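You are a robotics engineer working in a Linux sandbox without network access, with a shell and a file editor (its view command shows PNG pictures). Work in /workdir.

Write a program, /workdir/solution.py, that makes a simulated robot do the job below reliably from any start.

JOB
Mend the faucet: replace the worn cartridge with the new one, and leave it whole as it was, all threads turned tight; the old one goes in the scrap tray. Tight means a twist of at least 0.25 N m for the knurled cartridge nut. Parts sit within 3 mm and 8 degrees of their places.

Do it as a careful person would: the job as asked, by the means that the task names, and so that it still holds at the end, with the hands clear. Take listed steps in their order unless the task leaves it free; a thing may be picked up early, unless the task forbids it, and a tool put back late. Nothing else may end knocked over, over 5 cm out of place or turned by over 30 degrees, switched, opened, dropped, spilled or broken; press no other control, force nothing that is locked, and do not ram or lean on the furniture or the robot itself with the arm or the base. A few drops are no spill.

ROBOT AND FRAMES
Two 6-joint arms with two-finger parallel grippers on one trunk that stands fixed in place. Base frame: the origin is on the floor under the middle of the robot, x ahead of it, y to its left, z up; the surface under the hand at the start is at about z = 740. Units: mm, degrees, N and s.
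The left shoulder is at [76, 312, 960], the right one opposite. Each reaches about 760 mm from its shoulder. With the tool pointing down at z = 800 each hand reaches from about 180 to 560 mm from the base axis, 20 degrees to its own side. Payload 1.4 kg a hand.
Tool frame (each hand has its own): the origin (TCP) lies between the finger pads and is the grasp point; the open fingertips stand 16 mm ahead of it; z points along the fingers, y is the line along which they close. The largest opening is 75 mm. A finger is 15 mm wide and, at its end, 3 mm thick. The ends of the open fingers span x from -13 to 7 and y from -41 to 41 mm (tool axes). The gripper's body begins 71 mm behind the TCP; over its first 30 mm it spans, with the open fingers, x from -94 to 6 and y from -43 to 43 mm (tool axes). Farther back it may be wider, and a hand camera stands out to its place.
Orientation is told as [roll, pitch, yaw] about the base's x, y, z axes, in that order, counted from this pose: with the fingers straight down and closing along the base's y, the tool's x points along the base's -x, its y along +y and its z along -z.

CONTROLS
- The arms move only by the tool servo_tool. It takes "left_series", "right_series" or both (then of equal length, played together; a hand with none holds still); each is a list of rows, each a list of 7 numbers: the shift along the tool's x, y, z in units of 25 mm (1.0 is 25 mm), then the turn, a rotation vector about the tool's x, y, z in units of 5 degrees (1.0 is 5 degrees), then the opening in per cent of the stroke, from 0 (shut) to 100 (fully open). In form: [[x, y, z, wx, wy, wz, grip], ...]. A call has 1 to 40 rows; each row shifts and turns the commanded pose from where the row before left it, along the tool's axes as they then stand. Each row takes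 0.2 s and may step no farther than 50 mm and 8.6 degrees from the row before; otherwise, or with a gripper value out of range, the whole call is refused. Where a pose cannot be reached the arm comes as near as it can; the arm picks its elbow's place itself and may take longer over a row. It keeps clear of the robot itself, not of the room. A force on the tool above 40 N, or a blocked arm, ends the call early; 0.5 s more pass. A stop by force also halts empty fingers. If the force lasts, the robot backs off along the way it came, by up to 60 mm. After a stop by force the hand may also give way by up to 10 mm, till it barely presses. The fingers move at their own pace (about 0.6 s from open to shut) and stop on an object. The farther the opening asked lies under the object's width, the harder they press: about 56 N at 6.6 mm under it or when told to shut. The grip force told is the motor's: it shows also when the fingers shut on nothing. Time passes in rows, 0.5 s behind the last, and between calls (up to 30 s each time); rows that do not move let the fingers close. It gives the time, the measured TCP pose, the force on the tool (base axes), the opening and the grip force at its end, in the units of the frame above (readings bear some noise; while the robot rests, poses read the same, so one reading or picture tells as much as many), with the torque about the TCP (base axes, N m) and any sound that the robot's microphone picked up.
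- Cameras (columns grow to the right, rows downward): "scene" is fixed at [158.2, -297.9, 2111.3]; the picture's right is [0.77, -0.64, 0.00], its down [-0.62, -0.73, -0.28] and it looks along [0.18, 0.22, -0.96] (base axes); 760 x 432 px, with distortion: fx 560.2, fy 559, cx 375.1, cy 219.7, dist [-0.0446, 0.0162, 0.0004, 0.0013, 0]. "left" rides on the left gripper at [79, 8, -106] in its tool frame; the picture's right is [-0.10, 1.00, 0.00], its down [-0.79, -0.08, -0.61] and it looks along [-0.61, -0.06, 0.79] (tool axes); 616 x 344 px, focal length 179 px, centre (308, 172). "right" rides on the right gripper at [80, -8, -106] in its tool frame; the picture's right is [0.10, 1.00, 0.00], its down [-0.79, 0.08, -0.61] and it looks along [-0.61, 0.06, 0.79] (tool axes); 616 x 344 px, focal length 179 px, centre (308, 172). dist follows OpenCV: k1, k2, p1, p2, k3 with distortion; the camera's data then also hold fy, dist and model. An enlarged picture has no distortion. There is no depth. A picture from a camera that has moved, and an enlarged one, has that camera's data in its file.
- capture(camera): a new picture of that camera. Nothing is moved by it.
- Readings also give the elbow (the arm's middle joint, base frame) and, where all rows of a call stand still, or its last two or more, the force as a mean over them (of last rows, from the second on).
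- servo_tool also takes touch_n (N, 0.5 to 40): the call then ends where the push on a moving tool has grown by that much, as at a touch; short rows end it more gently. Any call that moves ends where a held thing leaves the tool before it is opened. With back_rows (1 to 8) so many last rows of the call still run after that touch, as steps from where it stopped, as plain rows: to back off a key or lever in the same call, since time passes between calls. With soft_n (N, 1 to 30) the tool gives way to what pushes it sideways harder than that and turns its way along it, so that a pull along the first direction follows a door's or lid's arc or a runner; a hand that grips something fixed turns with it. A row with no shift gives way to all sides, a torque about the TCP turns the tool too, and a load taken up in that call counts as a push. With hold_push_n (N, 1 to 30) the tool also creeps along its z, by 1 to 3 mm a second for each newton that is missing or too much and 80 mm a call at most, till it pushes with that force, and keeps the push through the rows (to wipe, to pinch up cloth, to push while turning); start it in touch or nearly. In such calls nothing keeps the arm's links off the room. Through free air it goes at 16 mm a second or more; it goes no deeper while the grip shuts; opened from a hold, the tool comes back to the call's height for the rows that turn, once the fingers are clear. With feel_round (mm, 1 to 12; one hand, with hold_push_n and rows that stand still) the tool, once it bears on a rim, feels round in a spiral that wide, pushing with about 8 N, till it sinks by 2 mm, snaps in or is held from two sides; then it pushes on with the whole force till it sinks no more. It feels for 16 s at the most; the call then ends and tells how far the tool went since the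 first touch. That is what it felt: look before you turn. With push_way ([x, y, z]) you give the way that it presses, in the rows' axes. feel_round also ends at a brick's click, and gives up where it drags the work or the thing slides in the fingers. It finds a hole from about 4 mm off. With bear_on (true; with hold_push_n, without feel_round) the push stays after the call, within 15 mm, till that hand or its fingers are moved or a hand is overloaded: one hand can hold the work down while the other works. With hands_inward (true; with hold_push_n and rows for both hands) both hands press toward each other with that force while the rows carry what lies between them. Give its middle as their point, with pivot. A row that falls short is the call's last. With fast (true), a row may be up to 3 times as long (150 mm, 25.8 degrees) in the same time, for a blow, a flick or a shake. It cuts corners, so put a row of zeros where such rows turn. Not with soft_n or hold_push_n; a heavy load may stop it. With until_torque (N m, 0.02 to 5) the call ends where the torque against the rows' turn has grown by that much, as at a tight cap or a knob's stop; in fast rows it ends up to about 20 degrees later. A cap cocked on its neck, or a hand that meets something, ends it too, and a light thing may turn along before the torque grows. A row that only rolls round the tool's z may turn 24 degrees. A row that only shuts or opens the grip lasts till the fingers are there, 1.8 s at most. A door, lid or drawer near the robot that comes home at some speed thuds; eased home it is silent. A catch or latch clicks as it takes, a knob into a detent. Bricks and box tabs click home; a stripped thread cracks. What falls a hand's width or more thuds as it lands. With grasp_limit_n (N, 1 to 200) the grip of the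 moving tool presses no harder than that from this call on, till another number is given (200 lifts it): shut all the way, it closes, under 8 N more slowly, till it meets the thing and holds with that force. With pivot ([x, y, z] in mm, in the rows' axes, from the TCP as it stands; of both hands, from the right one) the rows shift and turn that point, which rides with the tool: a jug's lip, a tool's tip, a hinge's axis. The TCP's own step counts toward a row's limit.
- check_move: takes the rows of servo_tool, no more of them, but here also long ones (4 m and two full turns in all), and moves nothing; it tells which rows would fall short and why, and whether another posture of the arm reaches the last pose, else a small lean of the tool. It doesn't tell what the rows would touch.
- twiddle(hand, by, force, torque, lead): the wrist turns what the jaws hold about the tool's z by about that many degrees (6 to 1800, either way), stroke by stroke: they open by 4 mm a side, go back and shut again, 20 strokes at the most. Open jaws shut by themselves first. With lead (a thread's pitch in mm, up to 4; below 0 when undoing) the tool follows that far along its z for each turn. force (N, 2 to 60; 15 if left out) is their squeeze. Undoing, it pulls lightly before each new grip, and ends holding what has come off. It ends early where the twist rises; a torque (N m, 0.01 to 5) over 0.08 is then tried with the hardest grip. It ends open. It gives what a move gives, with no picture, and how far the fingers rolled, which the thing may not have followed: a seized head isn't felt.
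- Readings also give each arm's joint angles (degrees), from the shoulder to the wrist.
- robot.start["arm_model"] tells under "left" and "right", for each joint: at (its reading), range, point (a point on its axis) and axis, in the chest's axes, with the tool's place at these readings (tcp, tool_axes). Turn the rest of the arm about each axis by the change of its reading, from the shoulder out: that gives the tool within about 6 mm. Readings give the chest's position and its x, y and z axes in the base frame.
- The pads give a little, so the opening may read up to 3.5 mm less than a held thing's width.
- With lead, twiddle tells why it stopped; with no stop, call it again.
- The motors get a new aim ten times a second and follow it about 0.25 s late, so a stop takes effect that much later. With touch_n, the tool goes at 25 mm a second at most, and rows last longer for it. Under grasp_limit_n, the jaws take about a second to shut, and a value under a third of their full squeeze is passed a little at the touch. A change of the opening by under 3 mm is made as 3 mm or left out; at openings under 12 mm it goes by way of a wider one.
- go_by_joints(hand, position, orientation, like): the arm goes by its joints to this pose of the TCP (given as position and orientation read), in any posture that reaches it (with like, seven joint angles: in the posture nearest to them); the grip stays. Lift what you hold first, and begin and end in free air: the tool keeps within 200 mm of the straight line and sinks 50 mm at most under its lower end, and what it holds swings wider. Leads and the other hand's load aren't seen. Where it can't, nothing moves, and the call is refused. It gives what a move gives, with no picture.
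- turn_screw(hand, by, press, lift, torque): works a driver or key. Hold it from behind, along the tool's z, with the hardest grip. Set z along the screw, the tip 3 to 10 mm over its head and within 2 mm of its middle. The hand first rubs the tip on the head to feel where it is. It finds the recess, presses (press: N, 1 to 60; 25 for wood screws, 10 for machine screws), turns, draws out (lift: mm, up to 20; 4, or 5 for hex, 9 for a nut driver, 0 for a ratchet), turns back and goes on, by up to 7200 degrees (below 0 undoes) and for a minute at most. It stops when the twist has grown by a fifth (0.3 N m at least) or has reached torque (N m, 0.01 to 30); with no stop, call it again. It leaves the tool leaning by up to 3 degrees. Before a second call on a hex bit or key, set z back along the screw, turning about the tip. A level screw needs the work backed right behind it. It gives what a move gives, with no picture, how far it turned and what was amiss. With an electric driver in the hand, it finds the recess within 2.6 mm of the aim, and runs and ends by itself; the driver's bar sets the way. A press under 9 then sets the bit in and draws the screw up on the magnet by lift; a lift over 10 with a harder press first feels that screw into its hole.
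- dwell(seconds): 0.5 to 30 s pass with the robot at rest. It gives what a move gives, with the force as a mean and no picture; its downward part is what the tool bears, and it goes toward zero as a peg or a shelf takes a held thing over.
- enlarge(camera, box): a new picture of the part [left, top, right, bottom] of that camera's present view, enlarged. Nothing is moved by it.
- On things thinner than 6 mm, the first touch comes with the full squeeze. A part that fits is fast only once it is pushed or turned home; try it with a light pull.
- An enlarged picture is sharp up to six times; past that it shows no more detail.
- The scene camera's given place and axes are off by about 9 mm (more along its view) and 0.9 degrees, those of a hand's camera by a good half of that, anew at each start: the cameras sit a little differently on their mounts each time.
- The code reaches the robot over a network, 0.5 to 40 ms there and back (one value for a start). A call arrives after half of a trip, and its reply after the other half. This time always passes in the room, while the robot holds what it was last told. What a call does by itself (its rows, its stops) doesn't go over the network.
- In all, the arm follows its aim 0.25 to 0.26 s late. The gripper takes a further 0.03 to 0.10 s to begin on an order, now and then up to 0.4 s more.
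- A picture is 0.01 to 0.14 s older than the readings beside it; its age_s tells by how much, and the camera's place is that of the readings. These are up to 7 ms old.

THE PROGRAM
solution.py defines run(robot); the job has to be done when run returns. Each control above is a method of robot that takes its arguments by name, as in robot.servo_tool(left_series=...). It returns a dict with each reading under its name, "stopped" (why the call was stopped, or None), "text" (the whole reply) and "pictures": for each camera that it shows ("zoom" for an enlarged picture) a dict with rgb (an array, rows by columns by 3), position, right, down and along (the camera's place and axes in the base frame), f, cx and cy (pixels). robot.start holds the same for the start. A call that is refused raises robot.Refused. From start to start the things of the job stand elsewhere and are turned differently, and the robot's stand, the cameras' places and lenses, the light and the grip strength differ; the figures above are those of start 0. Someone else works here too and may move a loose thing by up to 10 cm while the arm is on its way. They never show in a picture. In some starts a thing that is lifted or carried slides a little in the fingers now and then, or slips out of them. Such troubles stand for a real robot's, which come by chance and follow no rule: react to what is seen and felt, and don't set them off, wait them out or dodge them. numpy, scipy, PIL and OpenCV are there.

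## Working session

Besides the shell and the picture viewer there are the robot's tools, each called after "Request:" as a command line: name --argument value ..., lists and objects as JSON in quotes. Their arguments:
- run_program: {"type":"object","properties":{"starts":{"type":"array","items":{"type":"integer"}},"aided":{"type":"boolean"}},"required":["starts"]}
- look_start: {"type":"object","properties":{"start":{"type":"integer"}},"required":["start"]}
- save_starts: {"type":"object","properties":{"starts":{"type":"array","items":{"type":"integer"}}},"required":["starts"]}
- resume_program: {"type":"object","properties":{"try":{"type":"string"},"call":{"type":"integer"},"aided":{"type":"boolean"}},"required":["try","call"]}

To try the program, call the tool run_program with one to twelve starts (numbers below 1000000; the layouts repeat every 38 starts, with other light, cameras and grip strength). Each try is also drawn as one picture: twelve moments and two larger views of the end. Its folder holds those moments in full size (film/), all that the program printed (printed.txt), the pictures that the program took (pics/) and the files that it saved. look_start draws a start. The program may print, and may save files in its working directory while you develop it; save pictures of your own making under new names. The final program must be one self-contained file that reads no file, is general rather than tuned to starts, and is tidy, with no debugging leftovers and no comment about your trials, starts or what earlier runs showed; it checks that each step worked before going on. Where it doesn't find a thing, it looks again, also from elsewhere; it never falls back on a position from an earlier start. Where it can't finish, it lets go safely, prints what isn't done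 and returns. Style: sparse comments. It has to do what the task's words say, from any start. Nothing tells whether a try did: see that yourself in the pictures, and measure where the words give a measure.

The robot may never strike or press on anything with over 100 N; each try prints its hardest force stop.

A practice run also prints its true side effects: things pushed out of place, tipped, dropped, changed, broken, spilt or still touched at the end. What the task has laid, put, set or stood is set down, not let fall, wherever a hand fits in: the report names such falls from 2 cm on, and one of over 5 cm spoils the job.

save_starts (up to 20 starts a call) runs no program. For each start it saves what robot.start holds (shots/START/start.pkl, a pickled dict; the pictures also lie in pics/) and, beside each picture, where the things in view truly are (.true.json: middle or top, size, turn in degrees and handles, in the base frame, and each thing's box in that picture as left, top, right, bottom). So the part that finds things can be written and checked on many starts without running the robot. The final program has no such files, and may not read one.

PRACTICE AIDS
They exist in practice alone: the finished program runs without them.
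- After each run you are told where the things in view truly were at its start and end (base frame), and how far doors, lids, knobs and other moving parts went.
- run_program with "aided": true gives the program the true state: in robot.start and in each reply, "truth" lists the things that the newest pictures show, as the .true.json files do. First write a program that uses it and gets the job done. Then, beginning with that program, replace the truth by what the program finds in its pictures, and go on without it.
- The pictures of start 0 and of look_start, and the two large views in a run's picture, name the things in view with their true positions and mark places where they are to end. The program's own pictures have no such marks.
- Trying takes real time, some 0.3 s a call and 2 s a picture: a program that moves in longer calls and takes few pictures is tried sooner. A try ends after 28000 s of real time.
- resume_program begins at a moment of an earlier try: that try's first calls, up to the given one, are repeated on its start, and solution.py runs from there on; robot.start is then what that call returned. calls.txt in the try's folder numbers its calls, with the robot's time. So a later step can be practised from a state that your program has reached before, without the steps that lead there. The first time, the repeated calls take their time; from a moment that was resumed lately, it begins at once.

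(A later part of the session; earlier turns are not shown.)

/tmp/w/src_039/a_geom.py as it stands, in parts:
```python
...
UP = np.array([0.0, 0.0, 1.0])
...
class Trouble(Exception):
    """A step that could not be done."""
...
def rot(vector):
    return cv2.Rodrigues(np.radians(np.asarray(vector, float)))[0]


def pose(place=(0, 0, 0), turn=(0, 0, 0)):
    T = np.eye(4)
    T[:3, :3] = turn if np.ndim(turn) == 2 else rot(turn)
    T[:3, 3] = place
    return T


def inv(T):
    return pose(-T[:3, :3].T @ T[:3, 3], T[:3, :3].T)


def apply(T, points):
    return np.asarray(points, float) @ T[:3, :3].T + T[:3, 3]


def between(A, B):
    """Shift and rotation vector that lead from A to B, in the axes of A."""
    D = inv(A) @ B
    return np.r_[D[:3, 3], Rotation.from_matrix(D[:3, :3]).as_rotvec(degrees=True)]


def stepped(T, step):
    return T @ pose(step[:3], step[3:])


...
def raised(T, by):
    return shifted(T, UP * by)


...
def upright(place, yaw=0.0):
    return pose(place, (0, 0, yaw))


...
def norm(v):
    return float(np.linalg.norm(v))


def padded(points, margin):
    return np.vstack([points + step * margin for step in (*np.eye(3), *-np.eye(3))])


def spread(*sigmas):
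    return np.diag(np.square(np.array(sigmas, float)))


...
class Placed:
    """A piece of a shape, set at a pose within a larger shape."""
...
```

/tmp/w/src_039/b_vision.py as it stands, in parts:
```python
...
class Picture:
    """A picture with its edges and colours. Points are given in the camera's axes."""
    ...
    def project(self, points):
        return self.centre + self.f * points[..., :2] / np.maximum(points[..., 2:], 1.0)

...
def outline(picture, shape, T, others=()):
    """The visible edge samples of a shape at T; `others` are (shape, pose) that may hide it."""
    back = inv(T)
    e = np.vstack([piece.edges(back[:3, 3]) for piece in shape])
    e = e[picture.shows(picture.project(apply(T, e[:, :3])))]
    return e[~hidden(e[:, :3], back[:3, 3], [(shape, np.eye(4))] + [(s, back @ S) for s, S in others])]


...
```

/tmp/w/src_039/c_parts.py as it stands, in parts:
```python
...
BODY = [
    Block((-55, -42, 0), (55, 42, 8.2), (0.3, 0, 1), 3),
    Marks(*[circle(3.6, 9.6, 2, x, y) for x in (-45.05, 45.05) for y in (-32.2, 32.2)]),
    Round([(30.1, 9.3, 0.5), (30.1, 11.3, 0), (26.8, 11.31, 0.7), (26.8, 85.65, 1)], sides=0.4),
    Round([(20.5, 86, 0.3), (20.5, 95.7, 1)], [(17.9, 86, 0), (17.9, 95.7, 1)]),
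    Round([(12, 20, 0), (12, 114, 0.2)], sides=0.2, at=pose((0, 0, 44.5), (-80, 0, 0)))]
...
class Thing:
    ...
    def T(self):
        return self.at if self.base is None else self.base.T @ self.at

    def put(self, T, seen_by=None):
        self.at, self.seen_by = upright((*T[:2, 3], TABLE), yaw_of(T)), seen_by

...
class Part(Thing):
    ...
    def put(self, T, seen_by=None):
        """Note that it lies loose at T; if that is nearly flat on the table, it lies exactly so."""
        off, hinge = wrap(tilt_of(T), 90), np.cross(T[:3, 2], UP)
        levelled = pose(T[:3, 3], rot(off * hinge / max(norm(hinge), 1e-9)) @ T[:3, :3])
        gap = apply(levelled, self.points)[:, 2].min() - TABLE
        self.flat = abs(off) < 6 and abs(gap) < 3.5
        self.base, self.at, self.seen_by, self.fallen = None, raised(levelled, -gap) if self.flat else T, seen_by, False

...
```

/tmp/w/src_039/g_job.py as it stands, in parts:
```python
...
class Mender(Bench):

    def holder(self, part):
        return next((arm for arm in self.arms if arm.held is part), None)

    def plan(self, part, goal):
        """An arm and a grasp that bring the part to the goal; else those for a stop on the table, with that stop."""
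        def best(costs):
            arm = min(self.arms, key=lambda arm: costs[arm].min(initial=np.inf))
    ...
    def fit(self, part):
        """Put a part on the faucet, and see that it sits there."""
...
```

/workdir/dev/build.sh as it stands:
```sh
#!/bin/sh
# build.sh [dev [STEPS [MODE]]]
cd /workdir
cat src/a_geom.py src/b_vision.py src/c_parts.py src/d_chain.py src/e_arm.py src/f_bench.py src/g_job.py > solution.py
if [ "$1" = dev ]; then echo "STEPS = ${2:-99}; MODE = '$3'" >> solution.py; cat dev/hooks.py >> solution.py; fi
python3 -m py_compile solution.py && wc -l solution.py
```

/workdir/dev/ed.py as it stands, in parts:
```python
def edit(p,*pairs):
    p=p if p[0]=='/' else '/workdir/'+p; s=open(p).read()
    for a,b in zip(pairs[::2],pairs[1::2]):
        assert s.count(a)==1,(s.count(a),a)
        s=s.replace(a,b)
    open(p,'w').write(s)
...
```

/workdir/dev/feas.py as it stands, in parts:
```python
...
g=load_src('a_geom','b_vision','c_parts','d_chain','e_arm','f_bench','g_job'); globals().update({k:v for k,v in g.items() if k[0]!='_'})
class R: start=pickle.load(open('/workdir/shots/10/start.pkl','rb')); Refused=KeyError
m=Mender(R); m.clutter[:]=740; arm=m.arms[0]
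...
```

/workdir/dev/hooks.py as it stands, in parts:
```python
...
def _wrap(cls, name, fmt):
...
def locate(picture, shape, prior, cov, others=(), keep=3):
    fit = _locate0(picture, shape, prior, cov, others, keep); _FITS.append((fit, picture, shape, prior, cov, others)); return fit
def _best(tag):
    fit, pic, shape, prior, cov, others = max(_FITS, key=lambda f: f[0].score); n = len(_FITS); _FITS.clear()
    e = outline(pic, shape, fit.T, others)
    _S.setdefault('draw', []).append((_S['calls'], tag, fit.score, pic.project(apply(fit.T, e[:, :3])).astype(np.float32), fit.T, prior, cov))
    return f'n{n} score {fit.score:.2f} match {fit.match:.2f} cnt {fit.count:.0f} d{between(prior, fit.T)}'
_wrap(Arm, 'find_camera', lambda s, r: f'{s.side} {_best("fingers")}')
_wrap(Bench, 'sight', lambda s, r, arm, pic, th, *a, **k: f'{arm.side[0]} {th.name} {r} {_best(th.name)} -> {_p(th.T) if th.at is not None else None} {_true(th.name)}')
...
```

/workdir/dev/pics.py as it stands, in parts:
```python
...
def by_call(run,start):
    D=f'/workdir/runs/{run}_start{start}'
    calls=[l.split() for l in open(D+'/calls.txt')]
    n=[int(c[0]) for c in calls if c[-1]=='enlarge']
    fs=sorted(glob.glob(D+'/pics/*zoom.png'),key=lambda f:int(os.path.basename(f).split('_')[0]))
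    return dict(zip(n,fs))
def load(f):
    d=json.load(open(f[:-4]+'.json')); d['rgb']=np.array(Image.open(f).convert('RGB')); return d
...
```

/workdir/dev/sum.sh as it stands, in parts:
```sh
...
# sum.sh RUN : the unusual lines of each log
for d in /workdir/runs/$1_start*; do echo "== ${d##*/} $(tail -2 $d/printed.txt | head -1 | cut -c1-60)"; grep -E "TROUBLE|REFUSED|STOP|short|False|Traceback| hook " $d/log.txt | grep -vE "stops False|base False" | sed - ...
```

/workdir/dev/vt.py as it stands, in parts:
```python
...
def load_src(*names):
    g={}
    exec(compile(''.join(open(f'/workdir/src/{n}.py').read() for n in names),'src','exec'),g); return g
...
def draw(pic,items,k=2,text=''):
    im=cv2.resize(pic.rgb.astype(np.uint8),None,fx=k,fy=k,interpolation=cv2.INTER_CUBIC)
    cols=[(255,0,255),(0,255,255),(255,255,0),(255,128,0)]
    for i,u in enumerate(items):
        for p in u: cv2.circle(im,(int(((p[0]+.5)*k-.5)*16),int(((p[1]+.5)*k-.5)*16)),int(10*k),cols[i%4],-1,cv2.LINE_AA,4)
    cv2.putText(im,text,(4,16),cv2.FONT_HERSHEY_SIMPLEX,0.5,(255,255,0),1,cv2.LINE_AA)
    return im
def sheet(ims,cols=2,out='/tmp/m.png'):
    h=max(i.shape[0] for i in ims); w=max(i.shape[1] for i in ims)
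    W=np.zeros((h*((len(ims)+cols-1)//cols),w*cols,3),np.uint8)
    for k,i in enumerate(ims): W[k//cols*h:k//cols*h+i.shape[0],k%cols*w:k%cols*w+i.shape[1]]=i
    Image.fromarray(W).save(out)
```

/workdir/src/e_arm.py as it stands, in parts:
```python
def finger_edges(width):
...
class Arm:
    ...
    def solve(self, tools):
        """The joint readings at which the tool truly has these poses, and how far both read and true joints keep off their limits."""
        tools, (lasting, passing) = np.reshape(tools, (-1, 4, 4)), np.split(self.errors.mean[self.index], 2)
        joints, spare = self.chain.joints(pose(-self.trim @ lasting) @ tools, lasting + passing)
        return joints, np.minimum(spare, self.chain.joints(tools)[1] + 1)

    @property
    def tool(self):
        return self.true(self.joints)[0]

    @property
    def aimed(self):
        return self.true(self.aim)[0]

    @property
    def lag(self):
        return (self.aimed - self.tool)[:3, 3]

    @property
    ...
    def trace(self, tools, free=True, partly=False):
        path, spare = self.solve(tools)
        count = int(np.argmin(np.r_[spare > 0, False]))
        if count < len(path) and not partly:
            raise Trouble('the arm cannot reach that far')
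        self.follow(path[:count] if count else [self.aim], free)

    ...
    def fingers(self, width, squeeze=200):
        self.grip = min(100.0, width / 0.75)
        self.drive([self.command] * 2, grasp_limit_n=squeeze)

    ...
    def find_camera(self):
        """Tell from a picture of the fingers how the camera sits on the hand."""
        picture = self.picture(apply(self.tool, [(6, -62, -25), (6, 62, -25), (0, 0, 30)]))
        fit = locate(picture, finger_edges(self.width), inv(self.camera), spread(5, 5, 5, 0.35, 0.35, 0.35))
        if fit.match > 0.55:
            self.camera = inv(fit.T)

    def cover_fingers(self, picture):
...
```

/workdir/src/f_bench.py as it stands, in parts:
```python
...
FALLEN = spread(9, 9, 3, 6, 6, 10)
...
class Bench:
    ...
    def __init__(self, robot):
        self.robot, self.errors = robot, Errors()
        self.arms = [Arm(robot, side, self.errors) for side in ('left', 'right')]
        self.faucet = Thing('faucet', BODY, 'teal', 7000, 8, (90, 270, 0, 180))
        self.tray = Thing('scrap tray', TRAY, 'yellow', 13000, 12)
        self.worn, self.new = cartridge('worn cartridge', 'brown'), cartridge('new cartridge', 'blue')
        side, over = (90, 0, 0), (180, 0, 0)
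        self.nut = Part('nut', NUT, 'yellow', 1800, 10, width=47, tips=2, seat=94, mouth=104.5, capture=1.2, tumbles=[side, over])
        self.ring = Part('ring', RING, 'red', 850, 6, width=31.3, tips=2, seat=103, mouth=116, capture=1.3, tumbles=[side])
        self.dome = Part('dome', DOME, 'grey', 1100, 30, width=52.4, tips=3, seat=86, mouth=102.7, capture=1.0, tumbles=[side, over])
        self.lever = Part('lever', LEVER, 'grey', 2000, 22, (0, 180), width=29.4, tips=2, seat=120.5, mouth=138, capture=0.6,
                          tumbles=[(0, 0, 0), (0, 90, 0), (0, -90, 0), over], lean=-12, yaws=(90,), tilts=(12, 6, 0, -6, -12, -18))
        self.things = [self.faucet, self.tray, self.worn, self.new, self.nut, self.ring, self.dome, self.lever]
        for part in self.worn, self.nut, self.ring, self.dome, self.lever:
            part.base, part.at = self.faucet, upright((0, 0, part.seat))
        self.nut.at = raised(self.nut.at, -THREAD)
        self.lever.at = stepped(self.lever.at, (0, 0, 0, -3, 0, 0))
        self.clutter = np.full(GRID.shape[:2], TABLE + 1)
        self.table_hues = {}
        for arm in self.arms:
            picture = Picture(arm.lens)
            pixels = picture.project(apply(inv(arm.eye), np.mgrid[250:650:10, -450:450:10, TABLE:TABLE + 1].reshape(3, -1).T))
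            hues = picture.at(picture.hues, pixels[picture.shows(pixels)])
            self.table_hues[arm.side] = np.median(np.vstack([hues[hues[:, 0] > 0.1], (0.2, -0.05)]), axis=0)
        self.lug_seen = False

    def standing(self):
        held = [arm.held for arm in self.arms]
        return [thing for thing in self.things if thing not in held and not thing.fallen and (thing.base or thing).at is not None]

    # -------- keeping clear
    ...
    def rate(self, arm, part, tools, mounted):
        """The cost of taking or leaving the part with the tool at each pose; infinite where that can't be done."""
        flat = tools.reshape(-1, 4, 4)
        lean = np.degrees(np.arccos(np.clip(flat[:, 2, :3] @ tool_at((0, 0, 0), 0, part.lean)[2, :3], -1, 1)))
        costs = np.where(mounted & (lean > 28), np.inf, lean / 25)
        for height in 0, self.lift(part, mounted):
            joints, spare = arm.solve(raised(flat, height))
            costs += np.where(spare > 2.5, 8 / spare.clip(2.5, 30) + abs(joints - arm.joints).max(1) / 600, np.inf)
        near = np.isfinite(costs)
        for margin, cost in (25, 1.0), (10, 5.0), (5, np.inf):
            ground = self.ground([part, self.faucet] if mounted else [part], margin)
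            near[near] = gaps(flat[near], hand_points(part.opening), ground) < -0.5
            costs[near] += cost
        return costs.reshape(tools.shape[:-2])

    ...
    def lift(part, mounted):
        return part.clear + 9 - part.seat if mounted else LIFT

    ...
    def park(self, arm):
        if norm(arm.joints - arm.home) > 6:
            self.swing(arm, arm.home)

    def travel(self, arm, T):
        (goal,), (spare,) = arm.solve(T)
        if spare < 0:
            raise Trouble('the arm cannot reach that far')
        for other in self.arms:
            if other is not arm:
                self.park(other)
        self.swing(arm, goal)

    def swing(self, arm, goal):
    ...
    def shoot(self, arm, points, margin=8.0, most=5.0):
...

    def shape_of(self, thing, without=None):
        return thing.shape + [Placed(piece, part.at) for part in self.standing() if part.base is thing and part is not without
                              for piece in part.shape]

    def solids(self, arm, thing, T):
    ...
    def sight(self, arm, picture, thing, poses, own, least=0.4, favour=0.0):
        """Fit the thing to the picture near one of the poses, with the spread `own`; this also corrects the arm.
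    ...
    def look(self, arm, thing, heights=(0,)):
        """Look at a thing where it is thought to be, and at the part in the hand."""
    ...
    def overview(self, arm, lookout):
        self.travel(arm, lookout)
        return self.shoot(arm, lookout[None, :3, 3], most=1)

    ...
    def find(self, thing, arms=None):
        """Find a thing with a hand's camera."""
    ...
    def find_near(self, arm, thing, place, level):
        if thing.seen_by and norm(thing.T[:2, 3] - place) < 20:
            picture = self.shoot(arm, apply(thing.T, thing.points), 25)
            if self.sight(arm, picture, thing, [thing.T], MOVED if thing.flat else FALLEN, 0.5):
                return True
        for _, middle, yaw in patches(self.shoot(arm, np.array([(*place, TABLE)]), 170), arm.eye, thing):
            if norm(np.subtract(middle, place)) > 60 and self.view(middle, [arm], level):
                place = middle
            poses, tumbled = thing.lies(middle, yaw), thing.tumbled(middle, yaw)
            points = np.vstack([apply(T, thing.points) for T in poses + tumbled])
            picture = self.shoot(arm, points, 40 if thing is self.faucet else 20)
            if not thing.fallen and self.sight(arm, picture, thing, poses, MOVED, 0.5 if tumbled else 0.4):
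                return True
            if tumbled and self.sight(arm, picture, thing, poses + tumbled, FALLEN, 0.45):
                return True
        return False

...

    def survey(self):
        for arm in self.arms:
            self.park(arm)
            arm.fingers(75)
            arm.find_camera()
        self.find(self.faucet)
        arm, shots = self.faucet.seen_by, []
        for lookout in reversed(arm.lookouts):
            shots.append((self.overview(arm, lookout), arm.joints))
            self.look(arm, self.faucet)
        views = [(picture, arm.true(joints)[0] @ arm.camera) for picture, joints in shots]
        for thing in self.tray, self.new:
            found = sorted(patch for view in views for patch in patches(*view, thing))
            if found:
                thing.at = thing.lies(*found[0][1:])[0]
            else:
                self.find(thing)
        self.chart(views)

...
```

View /tmp/m.png

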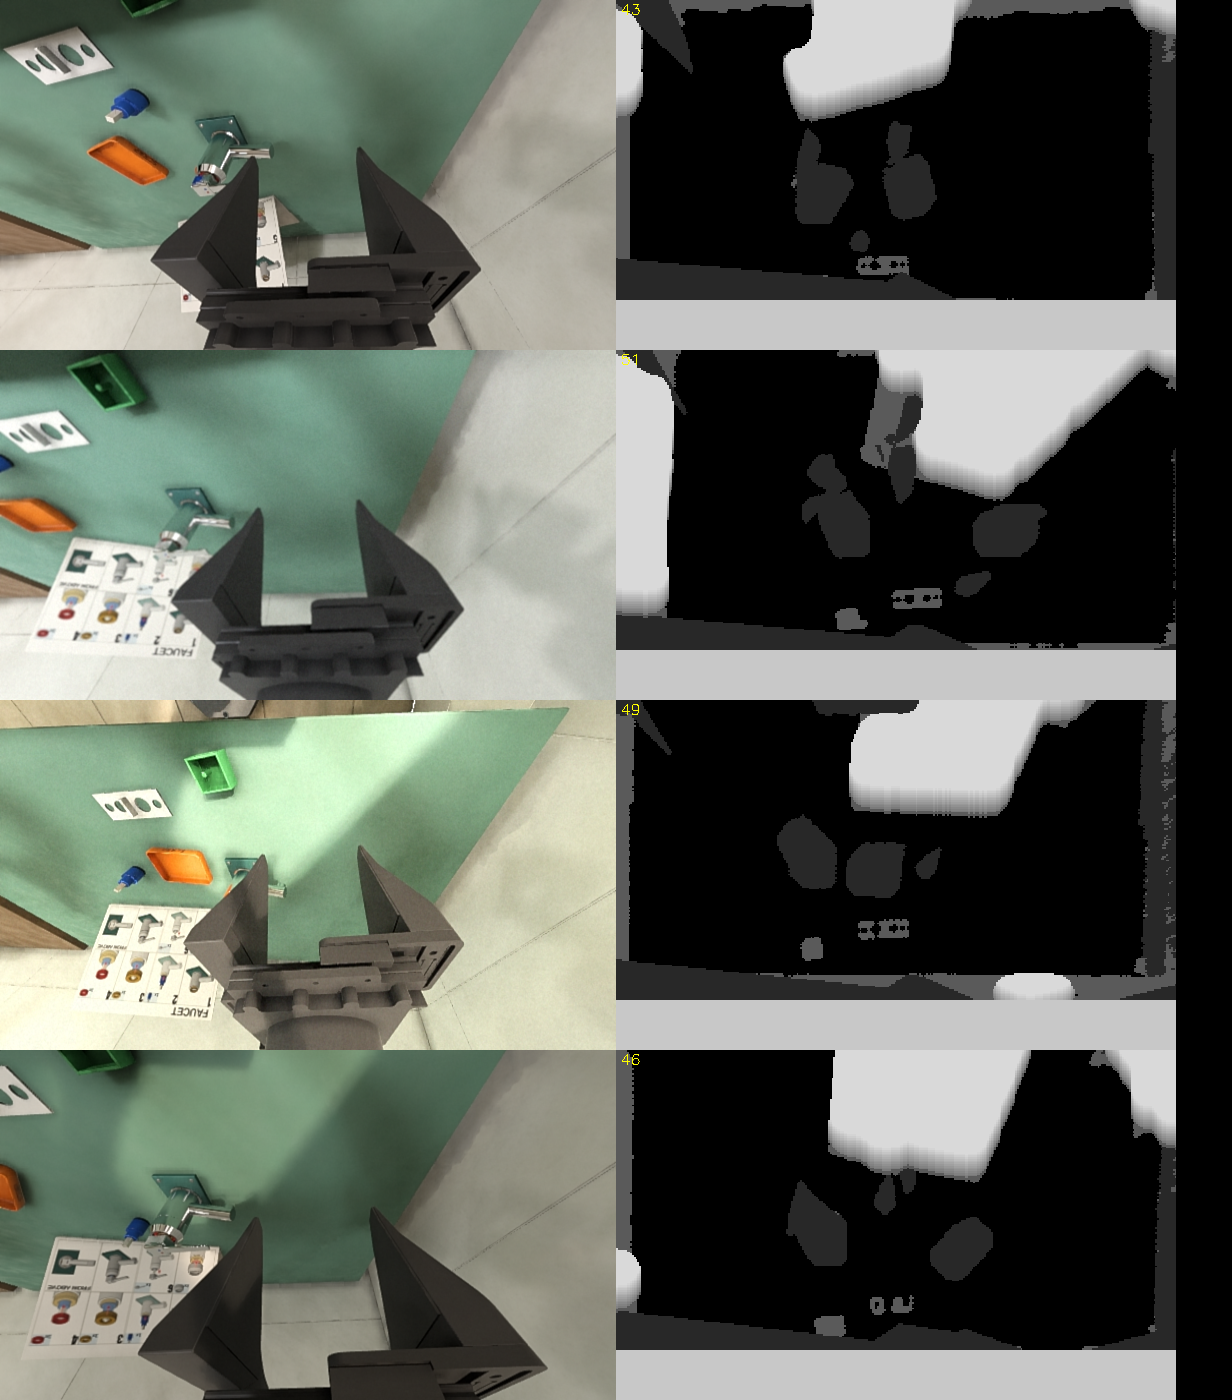

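```bash
cd /workdir && python3 dev/pics.py 042:43:21,25+042:46:4,17,24,36 3 0.7 && cat runs/042_start46/pics/000_left.json | tr -d ' \n' | cut -c1-500; echo; cat runs/042_start46/pics/004_zoom.json | tr -d ' \n' | cut -c1-500; echo; grep find_camera runs/042_start46/log.txt
```

```text
{"position":[138.5,505.9,1135.5],"right":[0.0964,0.9952,0.0157],"down":[0.7878,-0.0859,0.61],"along":[0.6085,-0.0466,-0.7922],"f":179.1,"cx":308.0,"cy":172.0,"age_s":0.023}

{"position":[191.9,438.4,1080.9],"right":[0.0971,0.9951,0.02],"down":[0.6678,-0.0801,0.74],"along":[0.738,-0.0586,-0.6723],"f":546.1,"cx":299.5,"cy":175.4,"age_s":0.046}

[   4    3.6]  find_camera left n1 score 0.38 match 0.48 cnt 74 d[  2.83   1.75 -15.74   0.18   0.11  -0.36]
[   8    9.2]  find_camera right n1 score 0.77 match 0.81 cnt 143 d[ 2.76  3.79 -3.23 -0.38 -0.32  0.01]
```

View /tmp/m.png

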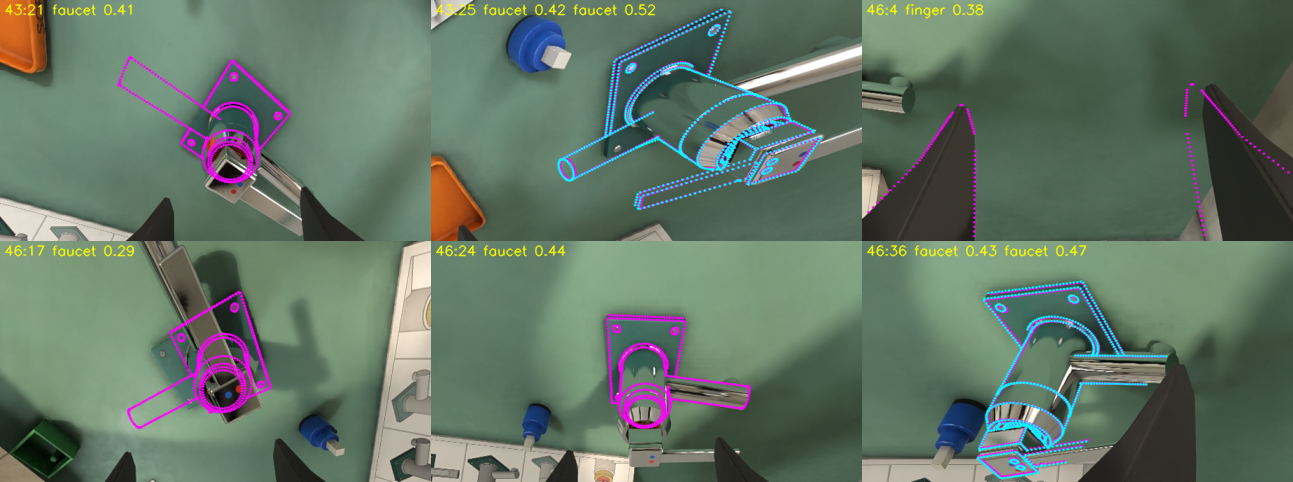

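```bash
cd /workdir && grep -h "find_camera" runs/03[0-9]_start*/log.txt runs/042*/log.txt | sed -E 's/.*find_camera //; s/ n1 score//; s/ cnt [0-9]+//; s/  */ /g' | sort -u | awk '{print}' | cut -c1-90 | awk '!s[$1 substr($2,1,4) $5]++' | head -50; ls shots | tr '\n' ' '; cat dev/vt.py
```

```text
left 0.38 match 0.48 d[ 2.83 1.75 -15.74 0.18 0.11 -0.36]
left 0.66 match 0.73 d[ 7.69 -1.69 -8.98 -0.27 -0.02 0.22]
left 0.71 match 0.78 d[-3.87 2.37 -8.04 -0.3 0.02 0.24]
left 0.71 match 0.79 d[ 7.71 -1.7 -9. -0.26 -0.01 0.21]
left 0.72 match 0.77 d[ 0.95 -5.13 -6.37 -0.28 0.02 0.12]
left 0.72 match 0.79 d[-3.87 2.37 -8.04 -0.3 0.01 0.24]
left 0.73 match 0.77 d[ 6.65 -3.68 -4.82 -0.23 0.13 0.19]
left 0.73 match 0.79 d[-3.15 0.76 -6.34 -0.03 0.13 -0.01]
left 0.73 match 0.80 d[-2.83 -7.54 -6.57 -0.22 -0.09 0.29]
left 0.74 match 0.74 d[ 2.28 3.06 2.73 0.14 -0.06 -0.11]
left 0.74 match 0.76 d[-5.79 -4.14 11.59 -0.01 0.26 -0.12]
left 0.75 match 0.77 d[-4.33 1.51 -0.84 -0.34 -0.02 0.11]
left 0.75 match 0.80 d[ 6.69 7.13 -5.91 -0.18 0.12 0.1 ]
left 0.76 match 0.77 d[ 1.74 5.28 5.77 0.24 -0.15 -0.48]
left 0.76 match 0.77 d[-2.87 -2.57 9.62 0.1 0.17 0.11]
left 0.76 match 0.77 d[-8.82 -2.13 2.11 0.19 -0.07 -0.27]
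left 0.76 match 0.78 d[-4.39 5.9 -2.74 -0.29 0.22 0.11]
left 0.76 match 0.82 d[-0.4 3.76 -6.84 -0.2 -0.14 0.09]
left 0.77 match 0.77 d[ 1.48 6.29 5.27 0.13 0.01 -0.07]
left 0.77 match 0.77 d[-2.4 -0.53 1.61 0.11 0.15 -0.15]
left 0.77 match 0.78 d[-2.87 -2.56 9.62 0.09 0.16 0.11]
left 0.77 match 0.78 d[-5.31 0.3 3.47 -0.01 -0.09 -0.22]
left 0.78 match 0.78 d[ 0.88 -1.24 0.7 0.11 0.17 -0.2 ]
left 0.78 match 0.78 d[-1.35 -0.35 1.82 0.15 -0.01 -0.12]
left 0.78 match 0.78 d[-5.32 0.29 3.41 -0.01 -0.13 -0.24]
left 0.78 match 0.79 d[-0.26 4.94 3.02 -0.11 0.15 -0.1 ]
left 0.78 match 0.79 d[-2.87 -2.57 9.62 0.1 0.17 0.11]
left 0.78 match 0.79 d[-5.33 0.29 3.41 -0.01 -0.14 -0.25]
left 0.78 match 0.80 d[-4.51 -0.73 -0.49 -0.36 0.19 0.06]
left 0.79 match 0.79 d[ 0.86 -1.26 0.66 0.09 0.13 -0.24]
left 0.79 match 0.79 d[-5.33 0.29 3.43 -0.02 -0.14 -0.25]
left 0.79 match 0.80 d[-4.51 -0.73 -0.49 -0.37 0.18 0.05]
left 0.80 match 0.80 d[-5.31 0.28 3.43 -0.03 -0.12 -0.27]
left 0.80 match 0.82 d[ 5.04 7.77 -2.09 -0.16 0.13 -0.18]
left 0.81 match 0.81 d[ 6.23 -1.84 -1.4 0.16 -0.07 -0.02]
right 0.67 match 0.71 d[-1.36 -5.26 -5.66 -0.11 -0.22 0.19]
right 0.67 match 0.78 d[ 7.5 0. -12.24 -0.45 -0.03 0.32]
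right 0.68 match 0.72 d[-1.3 -5.29 -5.78 -0.07 -0.17 0.18]
right 0.68 match 0.73 d[-1.29 -5.33 -5.83 -0.08 -0.16 0.1 ]
right 0.69 match 0.77 d[ 9.02 -7.99 -9.77 0.29 0.18 -0.14]
right 0.69 match 0.77 d[11.92 1. -8.61 -0.22 0.24 0.17]
right 0.69 match 0.77 d[11.93 1. -8.61 -0.22 0.25 0.17]
right 0.71 match 0.80 d[ 11.47 3.44 -10.71 -0.05 -0.04 0.04]
right 0.72 match 0.81 d[ 11.45 3.42 -10.74 -0.07 -0.07 -0. ]
right 0.73 match 0.77 d[-0.71 -2.71 -5.42 0.19 -0.02 0.16]
right 0.73 match 0.78 d[-0.7 -2.72 -5.42 0.18 -0.02 0.15]
right 0.74 match 0.79 d[-0.49 0.31 -5. 0.14 -0.19 0.04]
right 0.74 match 0.80 d[ 6.32 -5.2 -6.35 -0.12 -0.24 0.25]
right 0.74 match 0.81 d[-2.26 0.67 -7.58 -0.18 0.03 0.18]
right 0.75 match 0.79 d[ 5.08 4.36 -5.01 -0.24 -0.1 -0.17]
0 1 10 11 12 13 14 15 16 17 18 19 2 3 4 5 6 7 8 9 import sys,json,glob,os,pickle,time
import numpy as np, cv2
from PIL import Image
np.set_printoptions(precision=2,suppress=True,linewidth=200)
def load_src(*names):
    g={}
    exec(compile(''.join(open(f'/workdir/src/{n}.py').read() for n in names),'src','exec'),g); return g
def shot(run,n):
    f=glob.glob(f'/workdir/runs/{run}*/pics/{n:03d}_*.png')[0]
    d=json.load(open(f[:-4]+'.json')); d['rgb']=np.array(Image.open(f).convert('RGB')); return d
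def campose(d):
    T=np.eye(4); T[:3,:3]=np.array([d['right'],d['down'],d['along']]).T
    u,_,v=np.linalg.svd(T[:3,:3]); T[:3,:3]=u@v; T[:3,3]=d['position']; return T
def draw(pic,items,k=2,text=''):
    im=cv2.resize(pic.rgb.astype(np.uint8),None,fx=k,fy=k,interpolation=cv2.INTER_CUBIC)
    cols=[(255,0,255),(0,255,255),(255,255,0),(255,128,0)]
    for i,u in enumerate(items):
        for p in u: cv2.circle(im,(int(((p[0]+.5)*k-.5)*16),int(((p[1]+.5)*k-.5)*16)),int(10*k),cols[i%4],-1,cv2.LINE_AA,4)
    cv2.putText(im,text,(4,16),cv2.FONT_HERSHEY_SIMPLEX,0.5,(255,255,0),1,cv2.LINE_AA)
    return im
def sheet(ims,cols=2,out='/tmp/m.png'):
    h=max(i.shape[0] for i in ims); w=max(i.shape[1] for i in ims)
    W=np.zeros((h*((len(ims)+cols-1)//cols),w*cols,3),np.uint8)
    for k,i in enumerate(ims): W[k//cols*h:k//cols*h+i.shape[0],k%cols*w:k%cols*w+i.shape[1]]=i
    Image.fromarray(W).save(out)
```

```bash
cd /workdir && cat > /tmp/w/cam46.py <<'E'
import sys; sys.path.insert(0,'/workdir/dev')
from vt import *
from pics import by_call, load
g=load_src('a_geom','b_vision','c_parts','d_chain','e_arm'); globals().update({k:v for k,v in g.items() if k[0]!='_'})
ims=[]
for run,st in [('042','46'),('042','43')]:
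    dr=pickle.load(open(f'/workdir/runs/{run}_start{st}/dbg.pkl','rb'))['draw']; m=by_call(run,st)
    d=dr[0]; pic=Picture(load(m[d[0]])); prior=d[5]
    for sig,keep in ((5,5,5,.35,.35,.35),3),((9,9,9,.35,.35,.35),8),((12,12,12,1,1,1),12):
        t=time.time(); fit=locate(pic,finger_edges(75.),prior,spread(*sig),keep=keep)
        print(st,sig,f'{fit.score:.2f} {fit.match:.2f} {fit.count:.0f}',between(prior,fit.T),'cam',between(inv(prior),inv(fit.T)),round(time.time()-t,1))
    e=outline(pic,finger_edges(75.),fit.T); ims.append(draw(pic,[pic.project(apply(fit.T,e[:,:3]))],1))
sheet(ims,2)
E
python3 /tmp/w/cam46.py
```

```text
46 (5, 5, 5, 0.35, 0.35, 0.35) 0.39 0.48 75 [  2.36   1.5  -14.94   0.22   0.11  -0.41] cam [-1.07 -7.34 13.35 -0.08 -0.07  0.47] 0.3
46 (9, 9, 9, 0.35, 0.35, 0.35) 0.61 0.80 115 [  7.68   4.83 -23.51   0.08  -0.15  -0.19] cam [-3.9  -7.66 23.55  0.15 -0.07  0.19] 0.3
46 (12, 12, 12, 1, 1, 1) 0.61 0.79 113 [  7.67   4.77 -23.49   0.01  -0.29  -0.3 ] cam [-3.6  -7.41 23.5   0.29 -0.2   0.23] 0.2
43 (5, 5, 5, 0.35, 0.35, 0.35) 0.71 0.79 132 [ 7.71 -1.7  -9.   -0.26 -0.01  0.21] cam [ 2.64  0.36 11.71 -0.02 -0.08 -0.33] 0.2
43 (9, 9, 9, 0.35, 0.35, 0.35) 0.73 0.80 134 [ 7.71 -1.67 -9.06 -0.25 -0.04  0.26] cam [ 2.54  0.39 11.76  0.01 -0.04 -0.36] 0.3
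43 (12, 12, 12, 1, 1, 1) 0.72 0.79 132 [ 7.72 -1.7  -9.03 -0.32 -0.03  0.21] cam [ 2.74  0.38 11.75 -0.   -0.13 -0.36] 0.2
```

View /tmp/m.png

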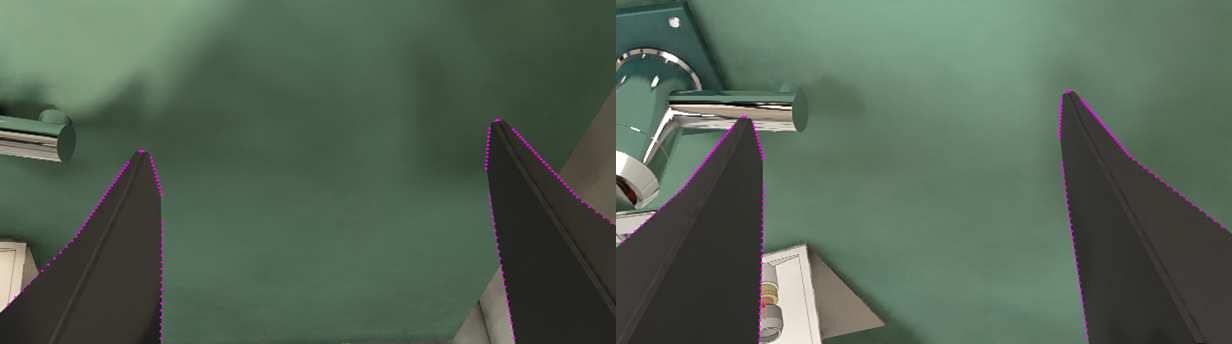

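```bash
cd /workdir && cat > /tmp/w/flip.py <<'E'
import sys; sys.path.insert(0,'/workdir/dev')
from vt import *
from pics import by_call, load
g=load_src('a_geom','b_vision','c_parts','d_chain','e_arm','f_bench','g_job'); globals().update({k:v for k,v in g.items() if k[0]!='_'})
class R: start=pickle.load(open('/workdir/shots/10/start.pkl','rb')); Refused=KeyError
m=Mender(R); m.faucet.put(upright((400,0,740),0)); shape=m.shape_of(m.faucet)
for run,st in [('042','43'),('042','51'),('042','49'),('042','46')]:
    dr=pickle.load(open(f'/workdir/runs/{run}_start{st}/dbg.pkl','rb'))['draw']; mm=by_call(run,st); seen=set()
    for d in dr[::-1]:
        if d[1]!='faucet' or d[0] in seen: continue
        seen.add(d[0]); pic=Picture(load(mm[d[0]])); T=d[4]; out=[]
        for sh in shape,BODY:
          for yaw in 0,180,90,270:
            fit=locate(pic,sh,stepped(T,(0,0,0,0,0,yaw)),spread(4,4,4,1.5,1.5,3)); out.append(f'{fit.score:.2f}')
          out.append('|')
        print(st,d[0],*out)
E
python3 /tmp/w/flip.py
```

```text
43 33 0.48 0.53 0.37 0.36 | 0.43 0.47 0.26 0.25 |
43 29 0.50 0.56 0.40 0.34 | 0.47 0.52 0.26 0.25 |
43 25 0.53 0.62 0.39 0.40 | 0.50 0.54 0.30 0.35 |
43 21 0.40 0.56 0.36 0.35 | 0.42 0.45 0.27 0.26 |
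51 27 0.49 0.46 0.35 0.36 | 0.46 0.43 0.31 0.28 |
51 23 0.53 0.45 0.33 0.36 | 0.48 0.43 0.25 0.26 |
51 19 0.55 0.47 0.35 0.37 | 0.50 0.45 0.27 0.26 |
51 15 0.53 0.46 0.31 0.33 | 0.47 0.43 0.23 0.24 |
49 27 0.29 0.27 0.17 0.18 | 0.40 0.36 0.22 0.25 |
49 23 0.54 0.49 0.35 0.38 | 0.51 0.48 0.26 0.29 |
49 19 0.55 0.46 0.36 0.34 | 0.48 0.44 0.29 0.26 |
49 15 0.58 0.49 0.32 0.37 | 0.51 0.48 0.27 0.27 |
46 36 0.52 0.47 0.39 0.40 | 0.44 0.42 0.25 0.24 |
46 32 0.55 0.51 0.35 0.41 | 0.54 0.48 0.26 0.27 |
46 28 0.56 0.57 0.38 0.40 | 0.50 0.46 0.26 0.24 |
46 24 0.53 0.46 0.34 0.37 | 0.50 0.44 0.23 0.25 |
46 17 0.24 0.26 0.18 0.28 | 0.30 0.29 0.24 0.22 |
```

```bash
cd /workdir && cat > /tmp/w/lev.py <<'E'
import sys; sys.path.insert(0,'/workdir/dev')
from vt import *
g=load_src('a_geom','b_vision','c_parts','d_chain','e_arm','f_bench','g_job'); globals().update({k:v for k,v in g.items() if k[0]!='_'})
class R: start=pickle.load(open('/workdir/shots/10/start.pkl','rb')); Refused=KeyError
m=Mender(R); m.clutter[:]=740; arm=m.arms[0]; print(arm.chain.range.T)
for xy in (525,130),(525,230),(525,330):
  m.faucet.put(upright((*xy,740),0)); p=m.lever
  for e in [(0,0,0),(-5,0,0),(-8,0,0),(8,0,0)]:
    m.errors.mean[3:6]=e
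    print(xy,e,*[arm.solve(raised(p.T@p.grasps,h))[1].round(1) for h in (0,26.5)], arm.solve(p.T@p.grasps[3])[0][0].round())
E
python3 /tmp/w/lev.py; grep -h " play \[\[" -A1 runs/03[69]*/log.txt | grep errors | sed -E 's/.*errors//; s/  */ /g' | cut -c1-60
```

```text
[[-148.    -88.     23.78  -88.      2.   -118.  ]
 [ 173.    118.    175.     88.    178.    118.  ]]
(525, 130) (0, 0, 0) [13.7 11.7  9.5  6.8  3.5 -4.4] [ 11.    8.9   6.6   2.5  -5.  -15.3] [ 16.  54.  48.  79.  93. 107.]
(525, 130) (-5, 0, 0) [  7.8   5.8   3.   -3.9 -14.  -16.3] [  5.2   0.9  -5.4 -14.8 -16.8 -18.9] [ 16.  64.  30.  92.  93. 106.]
(525, 130) (-8, 0, 0) [  4.2  -0.2  -7.6 -14.3 -16.4 -18.5] [ -2.7 -11.4 -15.3 -17.1 -19.  -21.2] [ 16.  73.  14. 102.  93. 106.]
(525, 130) (8, 0, 0) [14.7 12.7 10.5  7.8  4.5 -3.4] [ 12.    9.9   7.6   3.5  -4.  -14.3] [ 17.  44.  65.  64.  93. 108.]
(525, 230) (0, 0, 0) [14.6 14.2 13.5 12.5 11.3  9.9] [12.  11.4 10.6  9.3  6.9  3.9] [ 5. 48. 60. 73. 93. 95.]
(525, 230) (-5, 0, 0) [ 8.8  8.4  7.4  5.3  2.7 -0.5] [ 3.6  2.5  0.9 -1.5 -4.7 -8.9] [ 5. 55. 48. 83. 93. 95.]
(525, 230) (-8, 0, 0) [  2.9   1.9   0.4  -2.1  -5.3 -10. ] [ -3.9  -5.3  -7.5 -11.3 -18.2 -19.5] [ 4. 60. 38. 90. 93. 94.]
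(525, 230) (8, 0, 0) [15.6 15.2 14.5 13.5 12.3 10.9] [13.  12.4 11.6 10.3  7.9  4.9] [ 5. 38. 74. 60. 93. 95.]
(525, 330) (0, 0, 0) [ 9.4 10.5 11.4 12.  12.4 12.7] [5.4 7.3 8.5 9.  9.4 9.6] [-8. 48. 59. 73. 93. 82.]
(525, 330) (-5, 0, 0) [0.4 2.7 4.5 5.4 5.9 6. ] [-7.4 -4.6 -2.6 -1.6 -1.  -0.9] [-7. 55. 47. 83. 93. 83.]
(525, 330) (-8, 0, 0) [-9.8 -5.9 -3.4 -2.2 -1.5 -1.3] [-17.8 -17.2 -16.7 -12.4 -10.9 -10.4] [-7. 61. 36. 90. 93. 83.]
(525, 330) (8, 0, 0) [10.4 11.5 12.4 13.  13.4 13.7] [ 6.4  8.3  9.5 10.  10.4 10.6] [-8. 39. 73. 59. 93. 82.]
 [ 0.11 -0.27 0.13 0.29 0.91 -1.35] [ 0.01 -0.14 -0.02 4.02 
 [ 0.02 -0.28 0.05 1.43 -0.85 -1.29] [0. 0. 0. 0. 0. 0.]
 [ 0.11 -0.29 0.11 1.39 -0.5 -1.04] [ 0.04 -0.01 0.1 3.85 1.
 [ 0.23 0.07 -0.07 -4.73 1.26 6.59] [ 0. 0.02 0.05 -3.25 0.5
 [ 0.22 -0.1 0.04 2.63 1.98 -1.22] [ 0.02 -0.06 0.01 2.4 0.5
 [-0.1 -0.33 0.04 3.53 -1.91 -1.04] [0. 0. 0. 0. 0. 0.]
 [-0.1 -0.24 0.14 1.3 -0.96 2.25] [-0.04 -0.1 0.01 2.93 -0.7
 [ 0.08 -0.27 0.13 -0.53 2.04 0.14] [ 0.02 -0.04 -0.01 2.06 
 [ 0.08 -0.08 0.15 0.18 0.02 -1.85] [0. 0. 0. 0. 0. 0.]
 [ 0.13 -0.27 0.1 2.78 1.23 3.1 ] [-0. -0.12 0.05 4.93 -0.09
 [-0.01 -0.04 -0.01 5.93 -0.9 4.28] [0. 0. 0. 0. 0. 0.]
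 [ 0.06 -0.05 0.04 0.08 0.48 1.34] [0. 0. 0. 0. 0. 0.]
 [-0.14 -0.19 -0.07 1.62 -1.61 -1.94] [0. 0. 0. 0. 0. 0.]
 [ 0.07 -0.24 0.07 1.9 0.9 -2.69] [-0.07 -0.04 0.04 2.65 -0.
 [ 0.05 -0.3 0.16 3.25 2.54 2.43] [0. 0. 0. 0. 0. 0.]
 [-0.22 -0.17 0.02 -2.01 -1.69 -3.4 ] [ 0.05 -0.16 -0.01 2.0
```

```bash
cd /workdir && cat > /tmp/w/e1.py <<'E'
import sys; sys.path.insert(0,'/workdir/dev')
from ed import *
edit('src/e_arm.py',
'''        return joints, np.minimum(spare, self.chain.joints(tools)[1] + 1)
''','''        return joints, np.minimum(spare, self.chain.joints(tools)[1] + 1)

    def reach(self, tools):
        """Like `solve`, but where the wrist is at its limit the tool leans outward by a few degrees."""
        tools = np.reshape(tools, (-1, 4, 4))
        joints, spare = self.solve(tools)
        hinge, leant = np.cross(tools[-1, :3, 3] - self.chain.points[0], UP), tools.copy()
        for _ in range(10 if spare.min() < 0.5 else 0):
            leant[:, :3, :3] = rot(0.5 * hinge / norm(hinge)) @ leant[:, :3, :3]
            other, more = self.solve(leant)
            better = (spare < 0.5) & (more > 0.5)
            joints[better], spare[better] = other[better], more[better]
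        return joints, spare
''',
'''        path, spare = self.solve(tools)
''','''        path, spare = self.reach(tools)
''',
'''        """Tell from a picture of the fingers how the camera sits on the hand."""
        picture = self.picture(apply(self.tool, [(6, -62, -25), (6, 62, -25), (0, 0, 30)]))
        fit = locate(picture, finger_edges(self.width), inv(self.camera), spread(5, 5, 5, 0.35, 0.35, 0.35))
        if fit.match > 0.55:
            self.camera = inv(fit.T)
''','''        """Tell from the fingers, in a wide and a close picture, how the camera sits on the hand. Returns whether that worked."""
        given = self.camera
        for margin, shift in (15, 10), (0, 3):
            picture = self.picture(padded(apply(self.tool, [(6, -62, -25), (6, 62, -25), (0, 0, 30)]), margin))
            prior = inv(pose(self.camera[:3, 3], given[:3, :3]))
            fit = locate(picture, finger_edges(self.width), prior, spread(shift, shift, shift, 0.35, 0.35, 0.35), keep=8)
            self.camera = inv(fit.T)
        if fit.match < 0.62:
            self.camera = given
        return self.camera is not given
''')
edit('src/f_bench.py',
'''        for height in 0, self.lift(part, mounted):
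            joints, spare = arm.solve(raised(flat, height))
            costs += np.where(spare > 2.5, 8 / spare.clip(2.5, 30) + abs(joints - arm.joints).max(1) / 600, np.inf)
''','''        # The lever can be gripped in one direction only, so the wrist may have to give way for it.
        least = -13 if mounted and part is self.lever else 2.5
        for height in 0, self.lift(part, mounted):
            joints, spare = arm.solve(raised(flat, height))
            costs += np.where(spare > least, 8 / spare.clip(2.5, 30) + (2.5 - spare).clip(0) + abs(joints - arm.joints).max(1) / 600, np.inf)
''',
'''        (goal,), (spare,) = arm.solve(T)
''','''        (goal,), (spare,) = arm.reach(T)
''',
'''    def standing(self):
        held = [arm.held for arm in self.arms]
        return [thing for thing in self.things if thing not in held and not thing.fallen and (thing.base or thing).at is not None]
''','''    def holder(self, part):
        return next((arm for arm in self.arms if arm.held is part), None)

    def standing(self):
        return [thing for thing in self.things if not (self.holder(thing) or thing.fallen or (thing.base or thing).at is None)]
''',
'''    def shape_of(self, thing, without=None):
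        return thing.shape + [Placed(piece, part.at) for part in self.standing() if part.base is thing and part is not without
                              for piece in part.shape]
''','''    def shape_of(self, thing):
        return thing.shape + [Placed(piece, part.at) for part in self.things if part.base is thing and not self.holder(part)
                              for piece in part.shape]
''',
'''poses + tumbled, FALLEN, 0.45)''','''poses + tumbled, FALLEN, 0.5)''',
'''        for arm in self.arms:
            self.park(arm)
            arm.fingers(75)
            arm.find_camera()
        self.find(self.faucet)
        arm, shots = self.faucet.seen_by, []
        for lookout in reversed(arm.lookouts):
            shots.append((self.overview(arm, lookout), arm.joints))
            self.look(arm, self.faucet)
''','''        for arm in self.arms:
            self.calibrate(arm)
        self.find(self.faucet)
        arm, shots = self.faucet.seen_by, []
        for lookout in reversed(arm.lookouts):
            shots.append((self.overview(arm, lookout), arm.joints))
            # From some sides the faucet looks much the same with its spout the other way round.
            poses = [self.faucet.T, self.faucet.T @ upright((0, 0, 0), 180)]
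            self.sight(arm, self.shoot(arm, apply(poses[0], self.faucet.points), 55), self.faucet, poses, spread(2, 2, 0, 0, 0, 2), favour=0.02)
''',
'''    def survey(self):
''','''    def calibrate(self, arm):
        arm.fingers(75)
        for lookout in arm.lookouts:
            self.swing(arm, arm.solve(lookout)[0][0])
            if arm.find_camera():
                return
        raise Trouble(f'the {arm.side} camera does not show the fingers')

    def survey(self):
''')
edit('src/g_job.py','''    def holder(self, part):
        return next((arm for arm in self.arms if arm.held is part), None)

''','')
edit('dev/hooks.py','''_wrap(Arm, 'find_camera', lambda s, r: f'{s.side} {_best("fingers")}')''','''_wrap(Arm, 'find_camera', lambda s, r: f'{s.side} {r} first {_FITS[0][0].match:.2f} {between(_FITS[0][3], _FITS.pop(0)[0].T)[:3]} {_best("fingers")}')''')
E
python3 /tmp/w/e1.py && sh dev/build.sh dev 1 && python3 dev/feas.py | grep -E "^\((525|425, 130)" | cut -c1-50
```

```text
1807 solution.py
(525, 130) | (0, 0, 0) |   5  2.6 |  23  1.9 |  24
(525, 130) | (8, 0, 0) |   5  2.5 |  28  1.8 |  30
(525, 130) | (-8, 0, 0) |   2 11.6 |   5  2.9 |   
(525, 130) | (-5, 4, 7) |   3  3.8 |  11  2.3 |  1
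(525, 130) | (-5, -4, -7) |   3  4.0 |   8  2.4 | 
(525, 130) | (6, 4, -7) |   5  2.7 |  28  1.8 |  3
(525, 130) | (6, -4, 7) |   5  2.5 |  28  1.8 |  3
(525, 330) | (0, 0, 0) |   6  1.8 |  66  1.4 |  66
(525, 330) | (8, 0, 0) |   6  1.7 |  68  1.3 |  68
(525, 330) | (-8, 0, 0) |   3 23.4 |  17  1.9 |  1
(525, 330) | (-5, 4, 7) |   6  8.2 |  32  1.7 |  3
(525, 330) | (-5, -4, -7) |   6  8.2 |  32  1.7 | 
(525, 330) | (6, 4, -7) |   6  1.7 |  65  1.3 |  6
(525, 330) | (6, -4, 7) |   6  1.7 |  68  1.3 |  6
(525, 230) | (0, 0, 0) |   6  2.1 |  66  1.5 |  66
(525, 230) | (8, 0, 0) |   6  2.0 |  67  1.4 |  67
(525, 230) | (-8, 0, 0) |   4 13.6 |  17  2.0 |  1
(525, 230) | (-5, 4, 7) |   6  4.8 |  30  1.8 |  3
(525, 230) | (-5, -4, -7) |   6  4.2 |  29  1.8 | 
(525, 230) | (6, 4, -7) |   6  2.0 |  65  1.4 |  6
(525, 230) | (6, -4, 7) |   6  1.9 |  67  1.4 |  6
(425, 130) | (0, 0, 0) |   6  2.4 |  78  0.8 |  78
(425, 130) | (8, 0, 0) |   6  2.5 |  77  0.8 |  77
(425, 130) | (-8, 0, 0) |   6  2.3 |  72  1.2 |  7
(425, 130) | (-5, 4, 7) |   6  2.3 |  75  1.1 |  7
(425, 130) | (-5, -4, -7) |   6  3.6 |  74  1.1 | 
(425, 130) | (6, 4, -7) |   6  3.0 |  76  0.8 |  7
(425, 130) | (6, -4, 7) |   6  2.3 |  78  0.8 |  7
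```

```bash
cd /workdir && sed -i 's/            self.swing(arm, arm.solve(lookout)\[0\]\[0\])/            self.travel(arm, lookout)/' src/f_bench.py && sh dev/build.sh dev 99
```

```text
1807 solution.py
```

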